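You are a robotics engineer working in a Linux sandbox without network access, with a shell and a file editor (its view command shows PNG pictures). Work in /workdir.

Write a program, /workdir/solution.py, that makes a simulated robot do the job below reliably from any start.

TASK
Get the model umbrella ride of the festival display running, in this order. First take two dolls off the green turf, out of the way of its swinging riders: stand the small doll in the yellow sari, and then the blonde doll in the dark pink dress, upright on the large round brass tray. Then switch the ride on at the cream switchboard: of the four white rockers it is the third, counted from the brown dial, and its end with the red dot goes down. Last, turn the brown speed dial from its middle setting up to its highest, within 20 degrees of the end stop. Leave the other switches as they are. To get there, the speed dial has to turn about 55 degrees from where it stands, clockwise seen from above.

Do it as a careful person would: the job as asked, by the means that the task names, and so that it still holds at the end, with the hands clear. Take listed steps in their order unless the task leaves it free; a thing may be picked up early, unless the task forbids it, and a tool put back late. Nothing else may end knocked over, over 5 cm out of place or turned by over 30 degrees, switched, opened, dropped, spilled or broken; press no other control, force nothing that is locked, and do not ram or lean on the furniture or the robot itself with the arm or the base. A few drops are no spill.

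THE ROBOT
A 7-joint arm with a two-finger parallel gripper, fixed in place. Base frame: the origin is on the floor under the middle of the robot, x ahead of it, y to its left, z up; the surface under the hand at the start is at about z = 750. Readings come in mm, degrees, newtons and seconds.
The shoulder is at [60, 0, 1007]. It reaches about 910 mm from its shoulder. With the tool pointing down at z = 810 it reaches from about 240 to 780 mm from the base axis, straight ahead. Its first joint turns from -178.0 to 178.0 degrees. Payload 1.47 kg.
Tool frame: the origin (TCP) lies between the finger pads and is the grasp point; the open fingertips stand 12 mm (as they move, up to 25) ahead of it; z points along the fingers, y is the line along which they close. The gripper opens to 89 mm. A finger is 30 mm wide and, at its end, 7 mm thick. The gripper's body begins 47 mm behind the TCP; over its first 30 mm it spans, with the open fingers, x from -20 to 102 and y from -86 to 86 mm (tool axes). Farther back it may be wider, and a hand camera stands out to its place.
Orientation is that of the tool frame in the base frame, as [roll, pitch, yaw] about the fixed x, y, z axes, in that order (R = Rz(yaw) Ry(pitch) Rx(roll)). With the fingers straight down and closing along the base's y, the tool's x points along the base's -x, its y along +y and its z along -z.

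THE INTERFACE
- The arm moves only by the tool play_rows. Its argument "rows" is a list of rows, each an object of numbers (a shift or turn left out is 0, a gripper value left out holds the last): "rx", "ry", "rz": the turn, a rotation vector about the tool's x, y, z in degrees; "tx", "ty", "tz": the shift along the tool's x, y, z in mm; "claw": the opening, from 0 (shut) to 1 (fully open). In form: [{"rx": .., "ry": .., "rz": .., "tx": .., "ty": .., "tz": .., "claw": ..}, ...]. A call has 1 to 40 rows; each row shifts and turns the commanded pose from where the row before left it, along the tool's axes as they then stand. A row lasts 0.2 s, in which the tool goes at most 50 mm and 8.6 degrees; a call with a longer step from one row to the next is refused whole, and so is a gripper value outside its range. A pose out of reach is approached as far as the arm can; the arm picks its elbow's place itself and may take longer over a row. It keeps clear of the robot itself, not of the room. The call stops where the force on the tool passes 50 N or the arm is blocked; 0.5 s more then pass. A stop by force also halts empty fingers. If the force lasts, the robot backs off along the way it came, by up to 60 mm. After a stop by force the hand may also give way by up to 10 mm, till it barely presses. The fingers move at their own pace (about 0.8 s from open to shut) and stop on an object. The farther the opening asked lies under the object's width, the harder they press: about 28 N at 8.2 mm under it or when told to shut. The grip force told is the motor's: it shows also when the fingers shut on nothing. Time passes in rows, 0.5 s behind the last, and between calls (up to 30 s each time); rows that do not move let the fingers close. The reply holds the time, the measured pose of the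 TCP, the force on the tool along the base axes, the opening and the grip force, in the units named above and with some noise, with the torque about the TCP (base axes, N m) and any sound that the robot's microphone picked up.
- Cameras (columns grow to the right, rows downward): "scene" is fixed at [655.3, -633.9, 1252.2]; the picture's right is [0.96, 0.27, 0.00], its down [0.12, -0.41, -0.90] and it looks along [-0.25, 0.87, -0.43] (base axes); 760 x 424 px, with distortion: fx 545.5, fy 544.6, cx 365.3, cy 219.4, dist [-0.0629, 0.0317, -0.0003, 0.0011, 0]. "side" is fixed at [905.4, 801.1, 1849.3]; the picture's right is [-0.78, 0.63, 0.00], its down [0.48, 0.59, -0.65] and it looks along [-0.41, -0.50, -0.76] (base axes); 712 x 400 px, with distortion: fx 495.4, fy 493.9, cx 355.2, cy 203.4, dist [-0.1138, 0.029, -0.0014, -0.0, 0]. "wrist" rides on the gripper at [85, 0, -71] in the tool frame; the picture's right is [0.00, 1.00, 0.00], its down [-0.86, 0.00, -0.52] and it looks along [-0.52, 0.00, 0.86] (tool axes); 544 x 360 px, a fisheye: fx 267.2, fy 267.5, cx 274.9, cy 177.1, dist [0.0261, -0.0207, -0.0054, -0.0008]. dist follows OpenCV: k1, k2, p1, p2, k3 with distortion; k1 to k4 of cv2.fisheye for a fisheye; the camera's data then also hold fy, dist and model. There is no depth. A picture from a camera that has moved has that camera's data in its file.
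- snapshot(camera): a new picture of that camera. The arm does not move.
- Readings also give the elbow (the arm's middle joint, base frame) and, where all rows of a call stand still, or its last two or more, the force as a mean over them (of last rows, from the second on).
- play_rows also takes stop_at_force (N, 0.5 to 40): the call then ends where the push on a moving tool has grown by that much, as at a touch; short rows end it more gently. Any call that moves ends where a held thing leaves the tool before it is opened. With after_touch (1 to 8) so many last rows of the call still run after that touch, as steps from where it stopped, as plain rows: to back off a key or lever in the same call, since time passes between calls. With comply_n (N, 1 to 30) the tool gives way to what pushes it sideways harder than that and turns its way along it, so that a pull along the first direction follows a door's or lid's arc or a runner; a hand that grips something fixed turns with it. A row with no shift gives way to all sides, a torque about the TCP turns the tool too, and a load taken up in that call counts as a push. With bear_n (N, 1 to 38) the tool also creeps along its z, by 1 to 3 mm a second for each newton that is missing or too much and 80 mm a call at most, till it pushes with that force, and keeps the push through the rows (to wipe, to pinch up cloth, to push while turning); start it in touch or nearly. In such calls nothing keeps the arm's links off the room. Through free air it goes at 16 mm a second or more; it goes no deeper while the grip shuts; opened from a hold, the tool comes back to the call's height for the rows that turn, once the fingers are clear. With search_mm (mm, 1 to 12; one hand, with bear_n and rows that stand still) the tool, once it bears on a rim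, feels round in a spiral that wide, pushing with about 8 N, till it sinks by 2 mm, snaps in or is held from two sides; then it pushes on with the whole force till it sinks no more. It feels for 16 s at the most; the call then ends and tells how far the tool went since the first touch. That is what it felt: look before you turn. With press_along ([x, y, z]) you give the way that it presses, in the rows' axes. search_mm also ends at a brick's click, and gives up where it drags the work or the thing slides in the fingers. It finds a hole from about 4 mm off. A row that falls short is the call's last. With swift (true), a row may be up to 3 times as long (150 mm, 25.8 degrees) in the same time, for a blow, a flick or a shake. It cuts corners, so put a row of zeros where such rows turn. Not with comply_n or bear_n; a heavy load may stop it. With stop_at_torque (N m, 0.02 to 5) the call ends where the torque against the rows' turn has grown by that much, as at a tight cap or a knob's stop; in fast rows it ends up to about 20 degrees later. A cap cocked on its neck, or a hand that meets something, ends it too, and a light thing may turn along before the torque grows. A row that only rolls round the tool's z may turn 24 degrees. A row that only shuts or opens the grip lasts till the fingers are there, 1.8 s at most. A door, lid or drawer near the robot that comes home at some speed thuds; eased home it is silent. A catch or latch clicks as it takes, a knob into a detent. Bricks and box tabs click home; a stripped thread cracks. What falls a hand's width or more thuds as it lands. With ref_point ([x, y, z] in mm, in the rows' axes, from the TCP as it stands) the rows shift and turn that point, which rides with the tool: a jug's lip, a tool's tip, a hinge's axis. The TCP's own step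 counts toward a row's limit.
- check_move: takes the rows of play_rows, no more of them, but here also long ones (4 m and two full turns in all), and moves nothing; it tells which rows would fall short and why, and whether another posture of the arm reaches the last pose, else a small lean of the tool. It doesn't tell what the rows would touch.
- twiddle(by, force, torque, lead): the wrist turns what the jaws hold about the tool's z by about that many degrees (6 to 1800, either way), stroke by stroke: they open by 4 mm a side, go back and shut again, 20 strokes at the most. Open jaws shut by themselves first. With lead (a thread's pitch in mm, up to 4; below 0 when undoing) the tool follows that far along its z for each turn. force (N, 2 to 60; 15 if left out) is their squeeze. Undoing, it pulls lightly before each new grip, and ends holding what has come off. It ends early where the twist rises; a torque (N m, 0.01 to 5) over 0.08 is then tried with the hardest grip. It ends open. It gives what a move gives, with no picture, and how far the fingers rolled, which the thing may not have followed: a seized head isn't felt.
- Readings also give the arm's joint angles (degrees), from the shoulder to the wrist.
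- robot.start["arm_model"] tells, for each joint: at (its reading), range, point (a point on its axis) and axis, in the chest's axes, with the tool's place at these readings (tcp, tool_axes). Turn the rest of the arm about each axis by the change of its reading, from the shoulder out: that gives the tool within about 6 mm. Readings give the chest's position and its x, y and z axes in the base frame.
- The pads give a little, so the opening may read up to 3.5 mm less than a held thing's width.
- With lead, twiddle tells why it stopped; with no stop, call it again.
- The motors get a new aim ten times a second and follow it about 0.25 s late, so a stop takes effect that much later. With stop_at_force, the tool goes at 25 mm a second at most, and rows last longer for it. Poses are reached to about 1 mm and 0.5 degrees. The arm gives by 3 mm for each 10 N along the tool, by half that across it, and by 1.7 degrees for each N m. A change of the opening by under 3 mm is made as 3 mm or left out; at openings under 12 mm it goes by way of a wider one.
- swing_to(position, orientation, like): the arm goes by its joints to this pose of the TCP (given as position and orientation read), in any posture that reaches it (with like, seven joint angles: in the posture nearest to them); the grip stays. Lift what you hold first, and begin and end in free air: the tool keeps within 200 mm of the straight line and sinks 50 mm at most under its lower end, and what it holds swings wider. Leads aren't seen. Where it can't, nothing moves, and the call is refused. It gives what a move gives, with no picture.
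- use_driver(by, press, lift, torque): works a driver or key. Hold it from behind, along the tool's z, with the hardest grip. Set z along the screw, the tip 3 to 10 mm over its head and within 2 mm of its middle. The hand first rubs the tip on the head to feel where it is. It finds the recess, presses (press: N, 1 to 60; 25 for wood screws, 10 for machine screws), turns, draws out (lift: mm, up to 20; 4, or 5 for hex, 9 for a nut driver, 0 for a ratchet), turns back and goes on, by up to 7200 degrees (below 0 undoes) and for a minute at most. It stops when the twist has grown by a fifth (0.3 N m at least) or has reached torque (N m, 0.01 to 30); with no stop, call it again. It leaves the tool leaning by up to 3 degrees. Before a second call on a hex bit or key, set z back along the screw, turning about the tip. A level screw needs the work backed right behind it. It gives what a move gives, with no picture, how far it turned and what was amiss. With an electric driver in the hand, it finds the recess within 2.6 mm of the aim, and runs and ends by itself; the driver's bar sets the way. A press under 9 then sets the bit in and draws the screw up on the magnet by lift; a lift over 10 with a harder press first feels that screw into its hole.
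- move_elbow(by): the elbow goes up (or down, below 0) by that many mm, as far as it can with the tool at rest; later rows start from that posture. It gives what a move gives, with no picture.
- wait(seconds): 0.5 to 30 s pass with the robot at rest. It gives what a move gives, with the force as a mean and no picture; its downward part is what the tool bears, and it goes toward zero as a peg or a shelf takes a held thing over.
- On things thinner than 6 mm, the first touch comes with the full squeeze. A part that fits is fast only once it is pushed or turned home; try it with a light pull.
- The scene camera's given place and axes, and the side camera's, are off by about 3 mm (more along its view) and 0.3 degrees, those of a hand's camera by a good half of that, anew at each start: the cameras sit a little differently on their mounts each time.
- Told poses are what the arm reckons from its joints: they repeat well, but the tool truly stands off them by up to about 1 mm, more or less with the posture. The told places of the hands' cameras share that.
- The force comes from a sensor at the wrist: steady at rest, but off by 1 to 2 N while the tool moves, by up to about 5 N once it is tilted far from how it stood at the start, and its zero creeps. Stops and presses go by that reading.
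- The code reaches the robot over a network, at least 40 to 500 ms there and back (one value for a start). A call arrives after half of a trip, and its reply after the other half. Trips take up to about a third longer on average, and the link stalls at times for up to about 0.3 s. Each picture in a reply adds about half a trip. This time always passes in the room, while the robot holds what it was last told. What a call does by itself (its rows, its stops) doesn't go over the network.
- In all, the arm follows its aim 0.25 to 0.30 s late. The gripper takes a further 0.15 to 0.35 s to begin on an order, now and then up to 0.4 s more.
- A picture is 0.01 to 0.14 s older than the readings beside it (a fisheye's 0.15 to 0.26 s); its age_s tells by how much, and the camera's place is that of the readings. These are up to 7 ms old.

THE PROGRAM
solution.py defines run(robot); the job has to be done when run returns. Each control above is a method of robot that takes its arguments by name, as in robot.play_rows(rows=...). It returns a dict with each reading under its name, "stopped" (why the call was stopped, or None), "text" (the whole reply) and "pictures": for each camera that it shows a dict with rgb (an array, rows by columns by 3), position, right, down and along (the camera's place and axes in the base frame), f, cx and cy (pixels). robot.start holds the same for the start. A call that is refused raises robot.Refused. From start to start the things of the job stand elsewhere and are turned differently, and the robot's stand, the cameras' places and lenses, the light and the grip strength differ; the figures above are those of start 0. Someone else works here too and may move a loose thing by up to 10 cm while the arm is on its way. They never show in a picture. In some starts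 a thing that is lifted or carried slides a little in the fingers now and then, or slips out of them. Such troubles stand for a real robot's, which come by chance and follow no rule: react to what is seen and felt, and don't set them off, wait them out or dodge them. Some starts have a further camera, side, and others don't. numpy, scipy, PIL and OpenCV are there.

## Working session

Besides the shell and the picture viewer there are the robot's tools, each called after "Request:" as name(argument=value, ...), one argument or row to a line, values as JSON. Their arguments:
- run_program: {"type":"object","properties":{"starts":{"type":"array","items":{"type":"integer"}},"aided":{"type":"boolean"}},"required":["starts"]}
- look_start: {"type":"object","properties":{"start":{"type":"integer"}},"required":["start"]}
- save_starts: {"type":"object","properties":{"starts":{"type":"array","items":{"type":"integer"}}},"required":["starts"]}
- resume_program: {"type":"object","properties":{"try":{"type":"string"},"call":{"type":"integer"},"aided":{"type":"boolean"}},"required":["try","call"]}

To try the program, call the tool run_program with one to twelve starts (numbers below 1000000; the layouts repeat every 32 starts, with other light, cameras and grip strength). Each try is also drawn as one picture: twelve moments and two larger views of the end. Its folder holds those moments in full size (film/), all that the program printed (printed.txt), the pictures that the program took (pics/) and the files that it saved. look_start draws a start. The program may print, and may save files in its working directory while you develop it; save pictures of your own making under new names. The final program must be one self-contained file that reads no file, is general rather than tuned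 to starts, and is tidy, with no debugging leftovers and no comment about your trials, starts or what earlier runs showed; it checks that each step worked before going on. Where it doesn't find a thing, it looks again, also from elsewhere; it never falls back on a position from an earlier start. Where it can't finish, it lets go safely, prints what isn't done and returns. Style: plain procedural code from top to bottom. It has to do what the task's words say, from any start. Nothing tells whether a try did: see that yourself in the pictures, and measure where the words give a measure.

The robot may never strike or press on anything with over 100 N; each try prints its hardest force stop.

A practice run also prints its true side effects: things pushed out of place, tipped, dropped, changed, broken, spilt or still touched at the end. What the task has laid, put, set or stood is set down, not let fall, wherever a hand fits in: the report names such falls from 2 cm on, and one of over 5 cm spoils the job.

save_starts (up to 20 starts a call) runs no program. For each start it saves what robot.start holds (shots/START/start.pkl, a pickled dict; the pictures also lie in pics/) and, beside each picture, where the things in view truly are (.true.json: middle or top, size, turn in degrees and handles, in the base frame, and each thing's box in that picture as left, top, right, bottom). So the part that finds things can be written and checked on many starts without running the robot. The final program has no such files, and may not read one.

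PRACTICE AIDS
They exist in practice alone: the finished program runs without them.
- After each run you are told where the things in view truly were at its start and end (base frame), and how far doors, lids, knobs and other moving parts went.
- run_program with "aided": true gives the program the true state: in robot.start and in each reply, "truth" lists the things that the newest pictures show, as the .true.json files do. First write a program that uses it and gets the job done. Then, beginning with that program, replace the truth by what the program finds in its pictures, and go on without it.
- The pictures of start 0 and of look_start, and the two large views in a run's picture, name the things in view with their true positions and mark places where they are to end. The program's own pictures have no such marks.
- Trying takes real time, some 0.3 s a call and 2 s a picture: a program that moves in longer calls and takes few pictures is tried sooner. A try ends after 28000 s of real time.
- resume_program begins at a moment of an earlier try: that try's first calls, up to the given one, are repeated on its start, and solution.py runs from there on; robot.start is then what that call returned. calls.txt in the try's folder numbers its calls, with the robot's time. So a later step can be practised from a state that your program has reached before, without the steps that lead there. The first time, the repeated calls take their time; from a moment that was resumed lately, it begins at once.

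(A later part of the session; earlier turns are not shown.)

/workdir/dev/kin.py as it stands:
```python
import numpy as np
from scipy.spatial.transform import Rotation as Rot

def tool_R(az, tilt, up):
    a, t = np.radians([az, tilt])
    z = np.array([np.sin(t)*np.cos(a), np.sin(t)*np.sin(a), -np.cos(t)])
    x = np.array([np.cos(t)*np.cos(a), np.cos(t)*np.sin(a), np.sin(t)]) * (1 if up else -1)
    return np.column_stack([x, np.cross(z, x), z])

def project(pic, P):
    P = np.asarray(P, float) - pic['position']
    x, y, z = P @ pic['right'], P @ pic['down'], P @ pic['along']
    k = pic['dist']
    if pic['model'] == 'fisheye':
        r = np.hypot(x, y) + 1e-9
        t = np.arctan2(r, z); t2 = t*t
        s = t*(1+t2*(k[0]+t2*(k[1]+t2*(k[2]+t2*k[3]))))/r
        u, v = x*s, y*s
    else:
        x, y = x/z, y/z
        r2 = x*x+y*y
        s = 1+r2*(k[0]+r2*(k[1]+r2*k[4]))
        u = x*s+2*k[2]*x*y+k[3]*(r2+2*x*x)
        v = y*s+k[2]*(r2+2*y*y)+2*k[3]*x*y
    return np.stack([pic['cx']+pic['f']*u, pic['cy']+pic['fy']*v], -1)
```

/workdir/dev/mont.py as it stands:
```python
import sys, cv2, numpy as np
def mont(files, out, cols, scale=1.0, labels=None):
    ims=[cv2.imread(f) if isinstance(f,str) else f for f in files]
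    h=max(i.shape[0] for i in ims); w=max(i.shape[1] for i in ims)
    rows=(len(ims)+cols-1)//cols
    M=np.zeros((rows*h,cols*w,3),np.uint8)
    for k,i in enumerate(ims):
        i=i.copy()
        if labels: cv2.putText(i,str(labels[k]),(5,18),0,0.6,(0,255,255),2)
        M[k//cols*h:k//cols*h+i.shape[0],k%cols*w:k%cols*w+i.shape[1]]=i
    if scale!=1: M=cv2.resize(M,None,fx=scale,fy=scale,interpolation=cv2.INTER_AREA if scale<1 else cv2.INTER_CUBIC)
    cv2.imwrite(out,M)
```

Request:
run_program(
  starts=[0,5],
  aided=true,
)

```text
start 0: the program ran to its end; ended at 112 s after 86 calls; force stops 0; side effects: none; picture: runs/004_start0/film.png
truly, at the start (base frame, mm): yellow sari doll middle [690.0, 356.0, 841.0], turned -89.0 degrees; large brass tray middle [329.0, 372.0, 760.0], turned -178.0 degrees; blonde doll middle [664.0, 60.0, 842.0], turned 87.0 degrees; umbrella switch middle [574.0, 18.0, 802.0], turned to -0.0 degrees (shut 0.0, open 24.0); speed dial middle [575.0, -143.0, 813.0], turned to 60.0 degrees (shut 0.0, open 120.0); small potted plant middle [541.0, 236.0, 825.0], turned -90.0 degrees; swing switch middle [574.0, 65.0, 802.0], turned to -0.0 degrees (shut 0.0, open 24.0); carousel switch middle [574.0, -29.0, 802.0], turned to -0.0 degrees (shut 0.0, open 24.0); lights switch middle [576.0, -76.0, 802.0], turned to 24.0 degrees (shut 0.0, open 24.0); blonde doll's left arm middle [668.0, 82.0, 841.0], turned to 6.0 degrees (shut 0.0, open 130.0); blonde doll's right arm middle [680.0, 26.0, 851.0], turned to 62.0 degrees (shut 0.0, open 130.0); sponge middle [300.0, -190.0, 766.0]
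truly, at the end (base frame, mm): yellow sari doll middle [690.0, 356.0, 841.0], turned -89.0 degrees; large brass tray middle [329.0, 372.0, 760.0], turned -178.0 degrees; blonde doll middle [664.0, 60.0, 842.0], turned 87.0 degrees; umbrella switch middle [574.0, 18.0, 802.0], turned to -0.0 degrees (shut 0.0, open 24.0); speed dial middle [575.0, -143.0, 813.0], turned to 60.0 degrees (shut 0.0, open 120.0); blonde doll's right arm middle [680.0, 26.0, 851.0], turned to 62.0 degrees (shut 0.0, open 130.0); blonde doll's left arm middle [668.0, 82.0, 841.0], turned to 6.0 degrees (shut 0.0, open 130.0); carousel switch middle [574.0, -29.0, 802.0], turned to -0.0 degrees (shut 0.0, open 24.0); swing switch middle [574.0, 65.0, 802.0], turned to -0.0 degrees (shut 0.0, open 24.0); lights switch middle [576.0, -76.0, 802.0], turned to 24.0 degrees (shut 0.0, open 24.0); small potted plant middle [541.0, 236.0, 825.0], turned -90.0 degrees; ride switchboard cord middle [569.0, -324.0, 765.0]
truly, parts that move: umbrella switch turns from 0 (shut) to 24 (open) degrees: -0 at the start, -0 to -0 on the way, -0 at the end; speed dial turns from 0 (shut) to 120 (open) degrees: 60 at the start, 60 to 60 on the way, 60 at the end; swing switch turns from 0 (shut) to 24 (open) degrees: -0 at the start, -0 to -0 on the way, -0 at the end; carousel switch turns from 0 (shut) to 24 (open) degrees: -0 at the start, -0 to -0 on the way, -0 at the end; lights switch turns from 0 (shut) to 24 (open) degrees: 24 at the start, 24 to 24 on the way, 24 at the end; blonde doll's left arm turns from 0 (shut) to 130 (open) degrees: 6 at the start, 6 to 6 on the way, 6 at the end; blonde doll's right arm turns from 0 (shut) to 130 (open) degrees: 62 at the start, 62 to 62 on the way, 62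 at the end; rose-frocked doll rider turns from -70 (shut) to 70 (open) degrees: -0 at the start, -0 to -0 on the way, -0 at the end
0 -90 dict_keys(['stopped', 'text', 'taken', 'truth', 'pictures'])
0 -45 dict_keys(['stopped', 'text', 'taken', 'truth', 'pictures'])
0 0 dict_keys(['stopped', 'text', 'taken', 'truth', 'pictures'])
0 45 dict_keys(['stopped', 'text', 'taken', 'truth', 'pictures'])
0 90 dict_keys(['stopped', 'text', 'taken', 'truth', 'pictures'])
25 100 dict_keys(['stopped', 'text', 'taken', 'truth', 'pictures'])
25 60 dict_keys(['stopped', 'text', 'taken', 'truth', 'pictures'])
25 30 dict_keys(['stopped', 'text', 'taken', 'truth', 'pictures'])
25 0 dict_keys(['stopped', 'text', 'taken', 'truth', 'pictures'])
25 -30 dict_keys(['stopped', 'text', 'taken', 'truth', 'pictures'])
25 -60 dict_keys(['stopped', 'text', 'taken', 'truth', 'pictures'])
25 -100 dict_keys(['stopped', 'text', 'taken', 'truth', 'pictures'])
50 -70 dict_keys(['stopped', 'text', 'taken', 'truth', 'pictures'])
50 -35 dict_keys(['stopped', 'text', 'taken', 'truth', 'pictures'])
50 0 dict_keys(['stopped', 'text', 'taken', 'truth', 'pictures'])
50 35 dict_keys(['stopped', 'text', 'taken', 'truth', 'pictures'])
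50 70 dict_keys(['stopped', 'text', 'taken', 'truth', 'pictures'])

start 5: the program ran to its end; ended at 120 s after 78 calls; force stops 0; side effects: none; picture: runs/004_start5/film.png
truly, at the start (base frame, mm): yellow sari doll middle [559.0, 419.0, 841.0], turned 75.0 degrees; large brass tray middle [312.0, 386.0, 760.0], turned 154.0 degrees; blonde doll middle [864.0, 61.0, 842.0], turned 170.0 degrees; umbrella switch middle [574.0, 18.0, 802.0], turned to -0.0 degrees (shut 0.0, open 24.0); speed dial middle [575.0, -143.0, 813.0], turned to 60.0 degrees (shut 0.0, open 120.0); sponge middle [300.0, -190.0, 766.0]; lights switch middle [576.0, -76.0, 802.0], turned to 24.0 degrees (shut 0.0, open 24.0); carousel switch middle [574.0, -29.0, 802.0], turned to -0.0 degrees (shut 0.0, open 24.0)
truly, at the end (base frame, mm): yellow sari doll middle [559.0, 419.0, 841.0], turned 75.0 degrees; large brass tray middle [312.0, 386.0, 760.0], turned 154.0 degrees; blonde doll middle [864.0, 61.0, 842.0], turned 170.0 degrees; umbrella switch middle [574.0, 18.0, 802.0], turned to -0.0 degrees (shut 0.0, open 24.0); speed dial middle [575.0, -143.0, 813.0], turned to 60.0 degrees (shut 0.0, open 120.0); canopy tassel middle [748.0, 444.0, 1008.0], turned to 0.0 degrees (shut -60.0, open 60.0); rose-frocked doll rider middle [756.0, 428.0, 868.0], turned to -0.0 degrees (shut -70.0, open 70.0); umbrella ride canopy middle [812.0, 469.0, 1041.0], turned to -0.0 degrees (shut 0.0, open 360.0); blue-frocked doll rider middle [756.0, 510.0, 868.0], turned to -0.0 degrees (shut -70.0, open 70.0); small potted plant middle [658.0, 237.0, 825.0], turned -90.0 degrees; floral-frocked doll rider middle [833.0, 403.0, 868.0], turned to -0.0 degrees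 (shut -70.0, open 70.0); black-hatted doll rider middle [833.0, 534.0, 884.0], turned to 0.0 degrees (shut -70.0, open 70.0); grey-frocked doll rider middle [881.0, 469.0, 868.0], turned to -0.0 degrees (shut -70.0, open 70.0); swing switch middle [574.0, 65.0, 802.0], turned to -0.0 degrees (shut 0.0, open 24.0); blonde doll's left arm middle [843.0, 68.0, 841.0], turned to 6.0 degrees (shut 0.0, open 130.0); carousel switch middle [574.0, -29.0, 802.0], turned to -0.0 degrees (shut 0.0, open 24.0)
truly, parts that move: umbrella switch turns from 0 (shut) to 24 (open) degrees: -0 at the start, -0 to -0 on the way, -0 at the end; speed dial turns from 0 (shut) to 120 (open) degrees: 60 at the start, 60 to 60 on the way, 60 at the end; lights switch turns from 0 (shut) to 24 (open) degrees: 24 at the start, 24 to 24 on the way, 24 at the end; carousel switch turns from 0 (shut) to 24 (open) degrees: -0 at the start, -0 to -0 on the way, -0 at the end; rose-frocked doll rider turns from -70 (shut) to 70 (open) degrees: -0 at the start, -0 to -0 on the way, -0 at the end; umbrella ride canopy turns from 0 (shut) to 360 (open) degrees: -0 at the start, -0 to -0 on the way, -0 at the end; blue-frocked doll rider turns from -70 (shut) to 70 (open) degrees: -0 at the start, -0 to -0 on the way, -0 at the end; floral-frocked doll rider turns from -70 (shut) to 70 (open) degrees: -0 at the start, -0 to -0 on the way, -0 at the end
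0 -90 dict_keys(['stopped', 'text', 'taken', 'truth', 'pictures'])
0 -45 dict_keys(['stopped', 'text', 'taken', 'truth', 'pictures'])
0 0 dict_keys(['stopped', 'text', 'taken', 'truth', 'pictures'])
0 45 dict_keys(['stopped', 'text', 'taken', 'truth', 'pictures'])
0 90 dict_keys(['stopped', 'text', 'taken', 'truth', 'pictures'])
refused [ 583.28775565  398.63422544 1018.97308403] it found no way there; nothing moved
25 60 dict_keys(['stopped', 'text', 'taken', 'truth', 'pictures'])
25 30 dict_keys(['stopped', 'text', 'taken', 'truth', 'pictures'])
25 0 dict_keys(['stopped', 'text', 'taken', 'truth', 'pictures'])
25 -30 dict_keys(['stopped', 'text', 'taken', 'truth', 'pictures'])
25 -60 dict_keys(['stopped', 'text', 'taken', 'truth', 'pictures'])
refused [ 543.14248038  446.44446974 1018.97308403] it found no way there; nothing moved
50 -70 dict_keys(['stopped', 'text', 'taken', 'truth', 'pictures'])
50 -35 dict_keys(['stopped', 'text', 'taken', 'truth', 'pictures'])
50 0 dict_keys(['stopped', 'text', 'taken', 'truth', 'pictures'])
50 35 dict_keys(['stopped', 'text', 'taken', 'truth', 'pictures'])
50 70 dict_keys(['stopped', 'text', 'taken', 'truth', 'pictures'])
```

```bash
cd /workdir/dev; cat > v1.py <<'E'
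import pickle,cv2,numpy as np
from kin import *
from mont import mont
for run,name in [('004_start0','blonde doll'),('004_start5','yellow sari doll')]:
    L=pickle.load(open(f'../runs/{run}/log.pkl','rb'))
    ims=[]
    for r in L:
        pic=r['pictures']['wrist']
        c=[t for t in r['truth'] if t['name']==name][0]['centre']
        u,v=project(pic,np.array(c)+[0,0,15])
        im=cv2.getRectSubPix(pic['rgb'][...,::-1].copy(),(150,220),(u,v))
        ims.append(cv2.resize(im,None,fx=1.7,fy=1.7,interpolation=cv2.INTER_CUBIC))
    mont(ims,f'v_{name[:6]}.png',6)
E
python3 v1.py
```

```text
(no output)
```

View /workdir/dev/v_blonde.png

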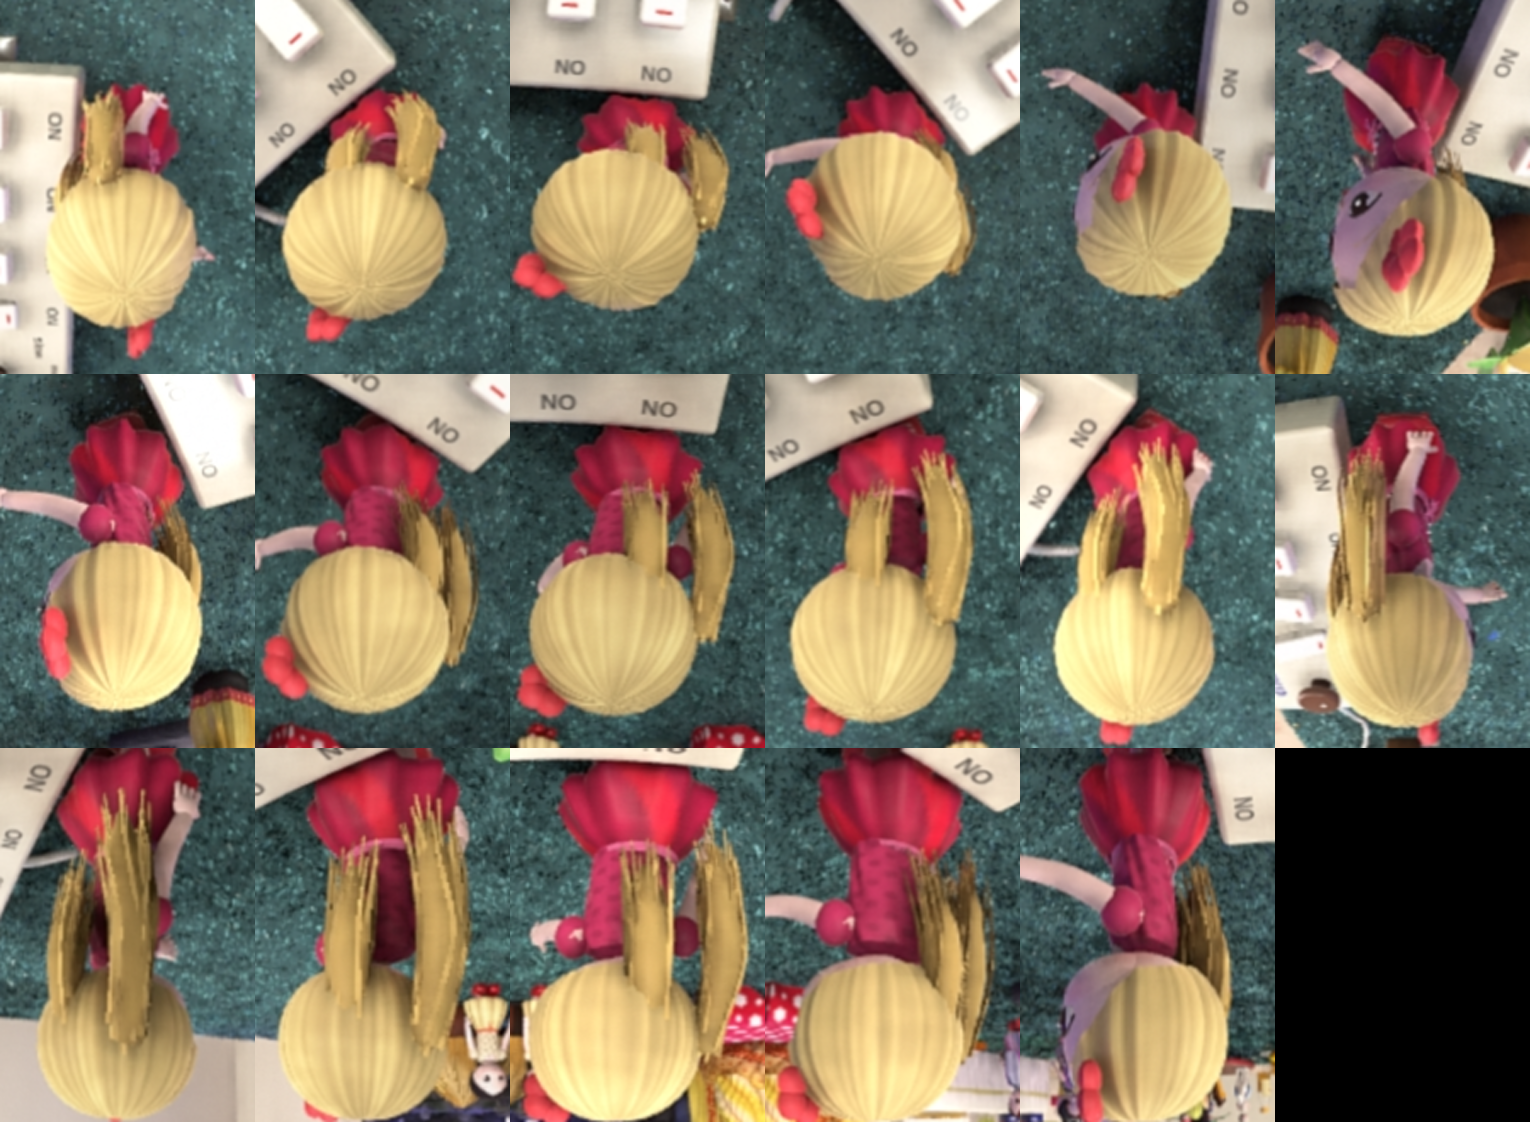

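View /workdir/dev/v_yellow.png

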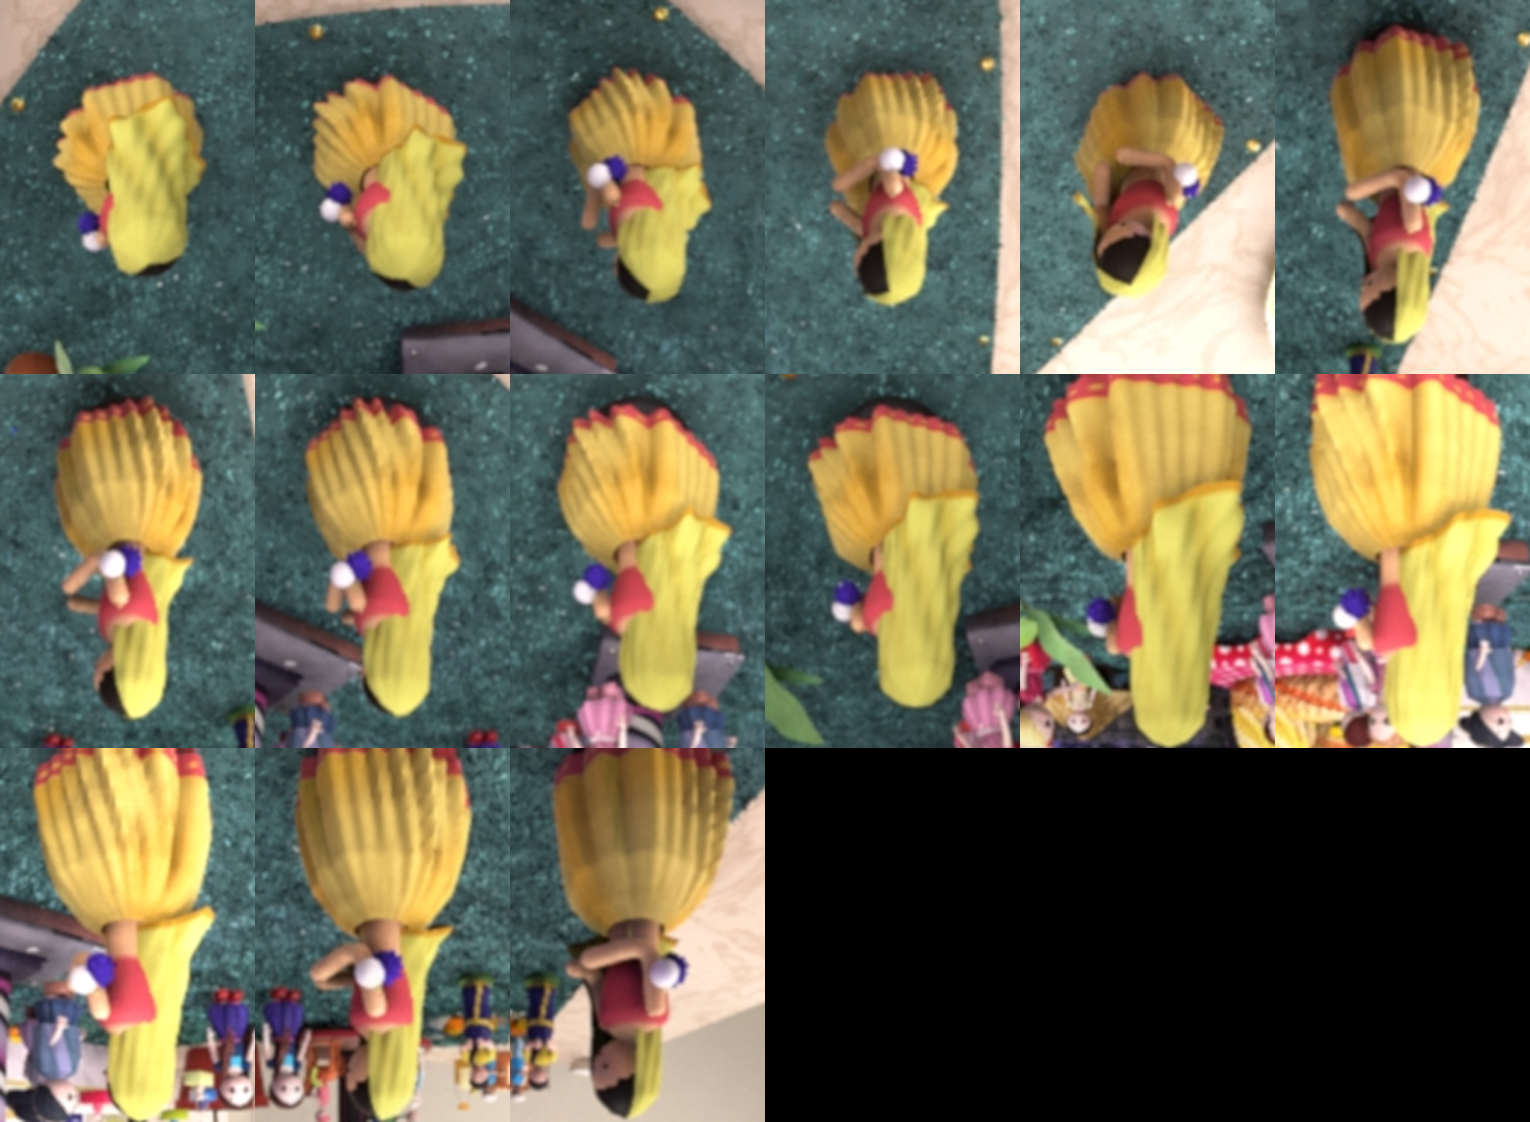

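```bash
cd /workdir/dev; cat > carve.py <<'E'
import pickle,cv2,numpy as np
from kin import *
from mont import mont
out=[]
for run,name in [('004_start0','blonde doll'),('004_start5','yellow sari doll')]:
    L=pickle.load(open(f'../runs/{run}/log.pkl','rb'))
    t=[t for t in L[0]['truth'] if t['name']==name][0]
    g=np.arange(-60,60.1,1.5); zs=np.arange(0,180,2.0)
    X,Y,Z=np.meshgrid(g,g,zs,indexing='ij')
    a=np.radians(t['yaw'])
    P=np.stack([t['centre'][0]+X*np.cos(a)-Y*np.sin(a),t['centre'][1]+X*np.sin(a)+Y*np.cos(a),756+Z],-1).reshape(-1,3)
    bg=np.zeros(len(P)); col=np.zeros((len(P),3))
    for r in L:
        pic=r['pictures']['wrist']
        im=cv2.GaussianBlur(pic['rgb'],(0,0),0.8).astype(float)
        R,G,B=im[...,0],im[...,1],im[...,2]
        b=((G>R*1.1)&(B>R*1.1))
        uv=np.round(project(pic,P)).astype(int)
        ok=(uv[:,0]>=0)&(uv[:,0]<544)&(uv[:,1]>=0)&(uv[:,1]<360)
        uv=np.clip(uv,0,[543,359])
        bg+=b[uv[:,1],uv[:,0]]&ok
        col+=im[uv[:,1],uv[:,0]]
    V=(bg<1).reshape(X.shape); col=(col/len(L)).reshape(X.shape+(3,))
    for z in [30,50,70,90,100,110,120,130,140,150,160,166]:
        k=int(z/2); im=(col[:,:,k]*V[:,:,k,None]).astype(np.uint8)[...,::-1].transpose(1,0,2)[::-1]
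        im=cv2.resize(im,None,fx=3,fy=3,interpolation=cv2.INTER_NEAREST).copy()
        for q in range(1,243,20): im[q,::4]=120; im[::4,q]=120
        im[121,:]=200; im[:,121]=200
        cv2.putText(im,str(z),(3,15),0,0.5,(255,255,255),1); out.append(im)
        if V[:,:,k].any(): print(name,z,X[:,:,k][V[:,:,k]].min(),X[:,:,k][V[:,:,k]].max(),Y[:,:,k][V[:,:,k]].min(),Y[:,:,k][V[:,:,k]].max())
mont(out,'carve.png',6)
E
python3 carve.py
```

```text
blonde doll 30 -60.0 36.0 -31.5 60.0
blonde doll 50 -60.0 34.5 -27.0 60.0
blonde doll 70 -60.0 37.5 -18.0 60.0
blonde doll 90 -45.0 39.0 -48.0 28.5
blonde doll 100 -40.5 39.0 -16.5 30.0
blonde doll 110 -28.5 39.0 -15.0 31.5
blonde doll 120 -28.5 36.0 -27.0 31.5
blonde doll 130 -37.5 33.0 -28.5 30.0
blonde doll 140 -40.5 30.0 -27.0 30.0
blonde doll 150 -39.0 25.5 -25.5 28.5
blonde doll 160 -42.0 16.5 -24.0 25.5
blonde doll 166 -42.0 12.0 -19.5 24.0
yellow sari doll 30 -43.5 45.0 -39.0 39.0
yellow sari doll 50 -40.5 43.5 -37.5 39.0
yellow sari doll 70 -33.0 40.5 -33.0 33.0
yellow sari doll 90 -22.5 37.5 -24.0 30.0
yellow sari doll 100 -15.0 34.5 -16.5 25.5
yellow sari doll 110 -18.0 30.0 -24.0 19.5
yellow sari doll 120 -24.0 27.0 -24.0 18.0
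yellow sari doll 130 -18.0 25.5 -13.5 16.5
yellow sari doll 140 -7.5 24.0 -10.5 16.5
yellow sari doll 150 -6.0 24.0 -13.5 15.0
yellow sari doll 160 -4.5 21.0 -10.5 12.0
yellow sari doll 166 -3.0 16.5 -6.0 12.0
```

View /workdir/dev/carve.png

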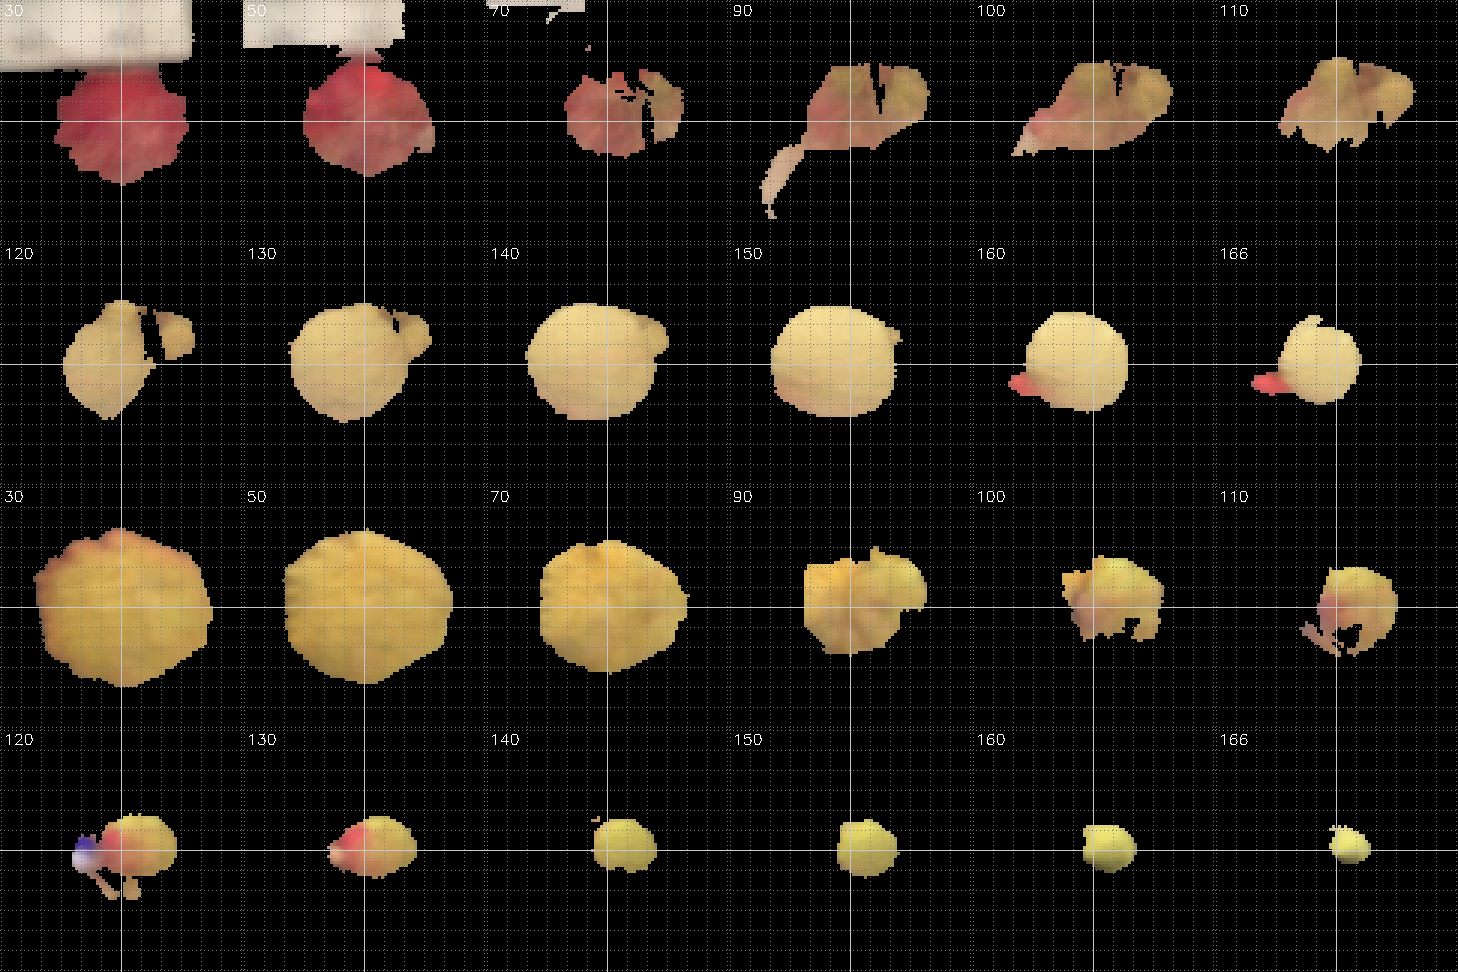

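```bash
cd /workdir; cat > dev/e2.py <<'E'
import pickle
def run(robot):
    r = robot.play_rows(rows=[{'tz':-40},{'tz':-40}])
    log=[]
    def go(p,R,like=None):
        try:
            k={} if like is None else {'like':like}
            return robot.swing_to(position=list(map(float,p)),orientation=Rot.from_matrix(R).as_euler('xyz',degrees=True).tolist(),**k)
        except robot.Refused as e:
            print('refused',p,e); return None
    sc=robot.start['pictures']['scene']
    if sc['position'][0]>600 and sc['position'][1]<-600:
      for az,claw in [(15,1),(105,1),(105,0.6),(105,0)]:
        r=go((520,-120,940),tool_R(az,0,True))
        r=robot.play_rows(rows=[{'claw':claw}]); r=robot.wait(seconds=1)
        s=robot.snapshot(camera='scene'); w=robot.snapshot(camera='wrist'); r['pictures']={**s['pictures'],**w['pictures']}; log.append(r)
      robot.play_rows(rows=[{'claw':1,'tz':-50}]*4)
    for az,r_,z,tilt in [(-50,420,1150,25),(-20,420,1150,25),(15,420,1150,25),(50,420,1150,25),(50,620,1200,55),(25,620,1200,55),(0,620,1200,55),(-25,620,1200,55)]:
        a=np.radians(az)
        r=go((60+r_*np.cos(a),r_*np.sin(a),z),tool_R(az,tilt,True),[az,-20,0,110,0,60,0])
        if r:
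            r=robot.wait(seconds=0.5)
            w=robot.snapshot(camera='wrist'); r['pictures']=w['pictures']; r['truth']=w.get('truth'); log.append(r)
    pickle.dump(log,open('log.pkl','wb'))
E
cat dev/kin.py dev/e2.py > solution.py
```

```text
(no output)
```

Request:
run_program(
  starts=[0],
  aided=true,
)

```text
start 0: the program ran to its end; ended at 52 s after 46 calls; force stops 0; side effects: none; picture: runs/005_start0/film.png
truly, at the start (base frame, mm): yellow sari doll middle [690.0, 356.0, 841.0], turned -89.0 degrees; large brass tray middle [329.0, 372.0, 760.0], turned -178.0 degrees; blonde doll middle [664.0, 60.0, 842.0], turned 87.0 degrees; umbrella switch middle [574.0, 18.0, 802.0], turned to -0.0 degrees (shut 0.0, open 24.0); speed dial middle [575.0, -143.0, 813.0], turned to 60.0 degrees (shut 0.0, open 120.0); small potted plant middle [541.0, 236.0, 825.0], turned -90.0 degrees; swing switch middle [574.0, 65.0, 802.0], turned to -0.0 degrees (shut 0.0, open 24.0); carousel switch middle [574.0, -29.0, 802.0], turned to -0.0 degrees (shut 0.0, open 24.0); lights switch middle [576.0, -76.0, 802.0], turned to 24.0 degrees (shut 0.0, open 24.0); blonde doll's left arm middle [668.0, 82.0, 841.0], turned to 6.0 degrees (shut 0.0, open 130.0); blonde doll's right arm middle [680.0, 26.0, 851.0], turned to 62.0 degrees (shut 0.0, open 130.0); sponge middle [300.0, -190.0, 766.0]
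truly, at the end (base frame, mm): yellow sari doll middle [690.0, 356.0, 841.0], turned -89.0 degrees; large brass tray middle [329.0, 372.0, 760.0], turned -178.0 degrees; blonde doll middle [664.0, 60.0, 842.0], turned 87.0 degrees; umbrella switch middle [574.0, 18.0, 802.0], turned to -0.0 degrees (shut 0.0, open 24.0); speed dial middle [575.0, -143.0, 813.0], turned to 60.0 degrees (shut 0.0, open 120.0); ride switchboard plug middle [596.0, -420.0, 835.0], turned -90.0 degrees; spray bottle trigger middle [412.0, -535.0, 975.0], turned to -0.0 degrees (shut 0.0, open 20.0); lights switch middle [576.0, -76.0, 802.0], turned to 24.0 degrees (shut 0.0, open 24.0); ride switchboard cord middle [569.0, -324.0, 765.0]
truly, parts that move: umbrella switch turns from 0 (shut) to 24 (open) degrees: -0 at the start, -0 to -0 on the way, -0 at the end; speed dial turns from 0 (shut) to 120 (open) degrees: 60 at the start, 60 to 60 on the way, 60 at the end; swing switch turns from 0 (shut) to 24 (open) degrees: -0 at the start, -0 to -0 on the way, -0 at the end; carousel switch turns from 0 (shut) to 24 (open) degrees: -0 at the start, -0 to -0 on the way, -0 at the end; lights switch turns from 0 (shut) to 24 (open) degrees: 24 at the start, 24 to 24 on the way, 24 at the end; blonde doll's left arm turns from 0 (shut) to 130 (open) degrees: 6 at the start, 6 to 6 on the way, 6 at the end; blonde doll's right arm turns from 0 (shut) to 130 (open) degrees: 62 at the start, 62 to 62 on the way, 62 at the end; spray bottle trigger turns from 0 (shut) to 20 (open) degrees: -0 at the start, -0 to -0 on the way, -0 at the end
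```

```bash
cd /workdir/dev; cat > v2.py <<'E'
import pickle,cv2,numpy as np
from kin import *
from mont import mont
L=pickle.load(open('../runs/005_start0/log.pkl','rb'))
ims=[]
for k,r in enumerate(L[:4]):
    pic=r['pictures']['scene']; R=Rot.from_euler('xyz',r['orientation'],degrees=True).as_matrix(); p=np.array(r['position'])
    a,z=np.meshgrid(np.arange(-120,120,0.7),np.arange(-260,40,0.7))
    P=p+a[...,None]*R[:,0 if k==0 else 1]+z[...,None]*R[:,2]
    uv=project(pic,P).astype(np.float32)
    im=cv2.remap(pic['rgb'][...,::-1].copy(),uv[...,0],uv[...,1],cv2.INTER_CUBIC)
    for q in range(-100,101,50): im[::3,int((q+120)/.7)]=(0,0,255)
    for q in range(-250,1,50): im[int((q+260)/.7),::3]=(0,0,255)
    ims.append(im)
mont(ims,'g.png',4)
mont([r['pictures']['wrist']['rgb'][...,::-1].copy() for r in L[1:]],'s.png',3)
for r in L: print(r['joint angles'],r['gripper_width'])
E
python3 v2.py
```

```text
[0.0, 2.8, -15.0, 118.3, 1.0, 58.9, -30.4] 88.8
[-2.6, 2.9, -12.3, 118.1, 1.0, 59.2, -120.3] 88.8
[-2.5, 2.8, -12.3, 118.3, 0.7, 59.0, -120.0] 52.8
[-2.5, 2.8, -12.3, 118.3, 0.7, 59.0, -120.0] 0.0
[-61.3, -30.5, 8.2, 123.9, 6.4, 61.2, -5.3] 88.3
[-33.3, -30.3, 9.6, 123.5, 7.5, 61.6, -6.2] 88.3
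[25.3, -30.1, -7.6, 123.5, -5.6, 61.5, 4.7] 88.3
[37.8, -30.4, 8.7, 123.9, 6.9, 61.2, -5.8] 88.3
[47.0, -5.6, 2.9, 112.3, 1.0, 18.4, -0.6] 88.3
[24.7, -5.5, 0.2, 112.2, 1.0, 18.5, -1.0] 88.3
[1.1, -5.6, -0.9, 112.1, -0.4, 18.6, 0.3] 88.3
[-22.4, -5.7, -2.3, 112.6, -0.4, 17.9, 0.2] 88.3
```

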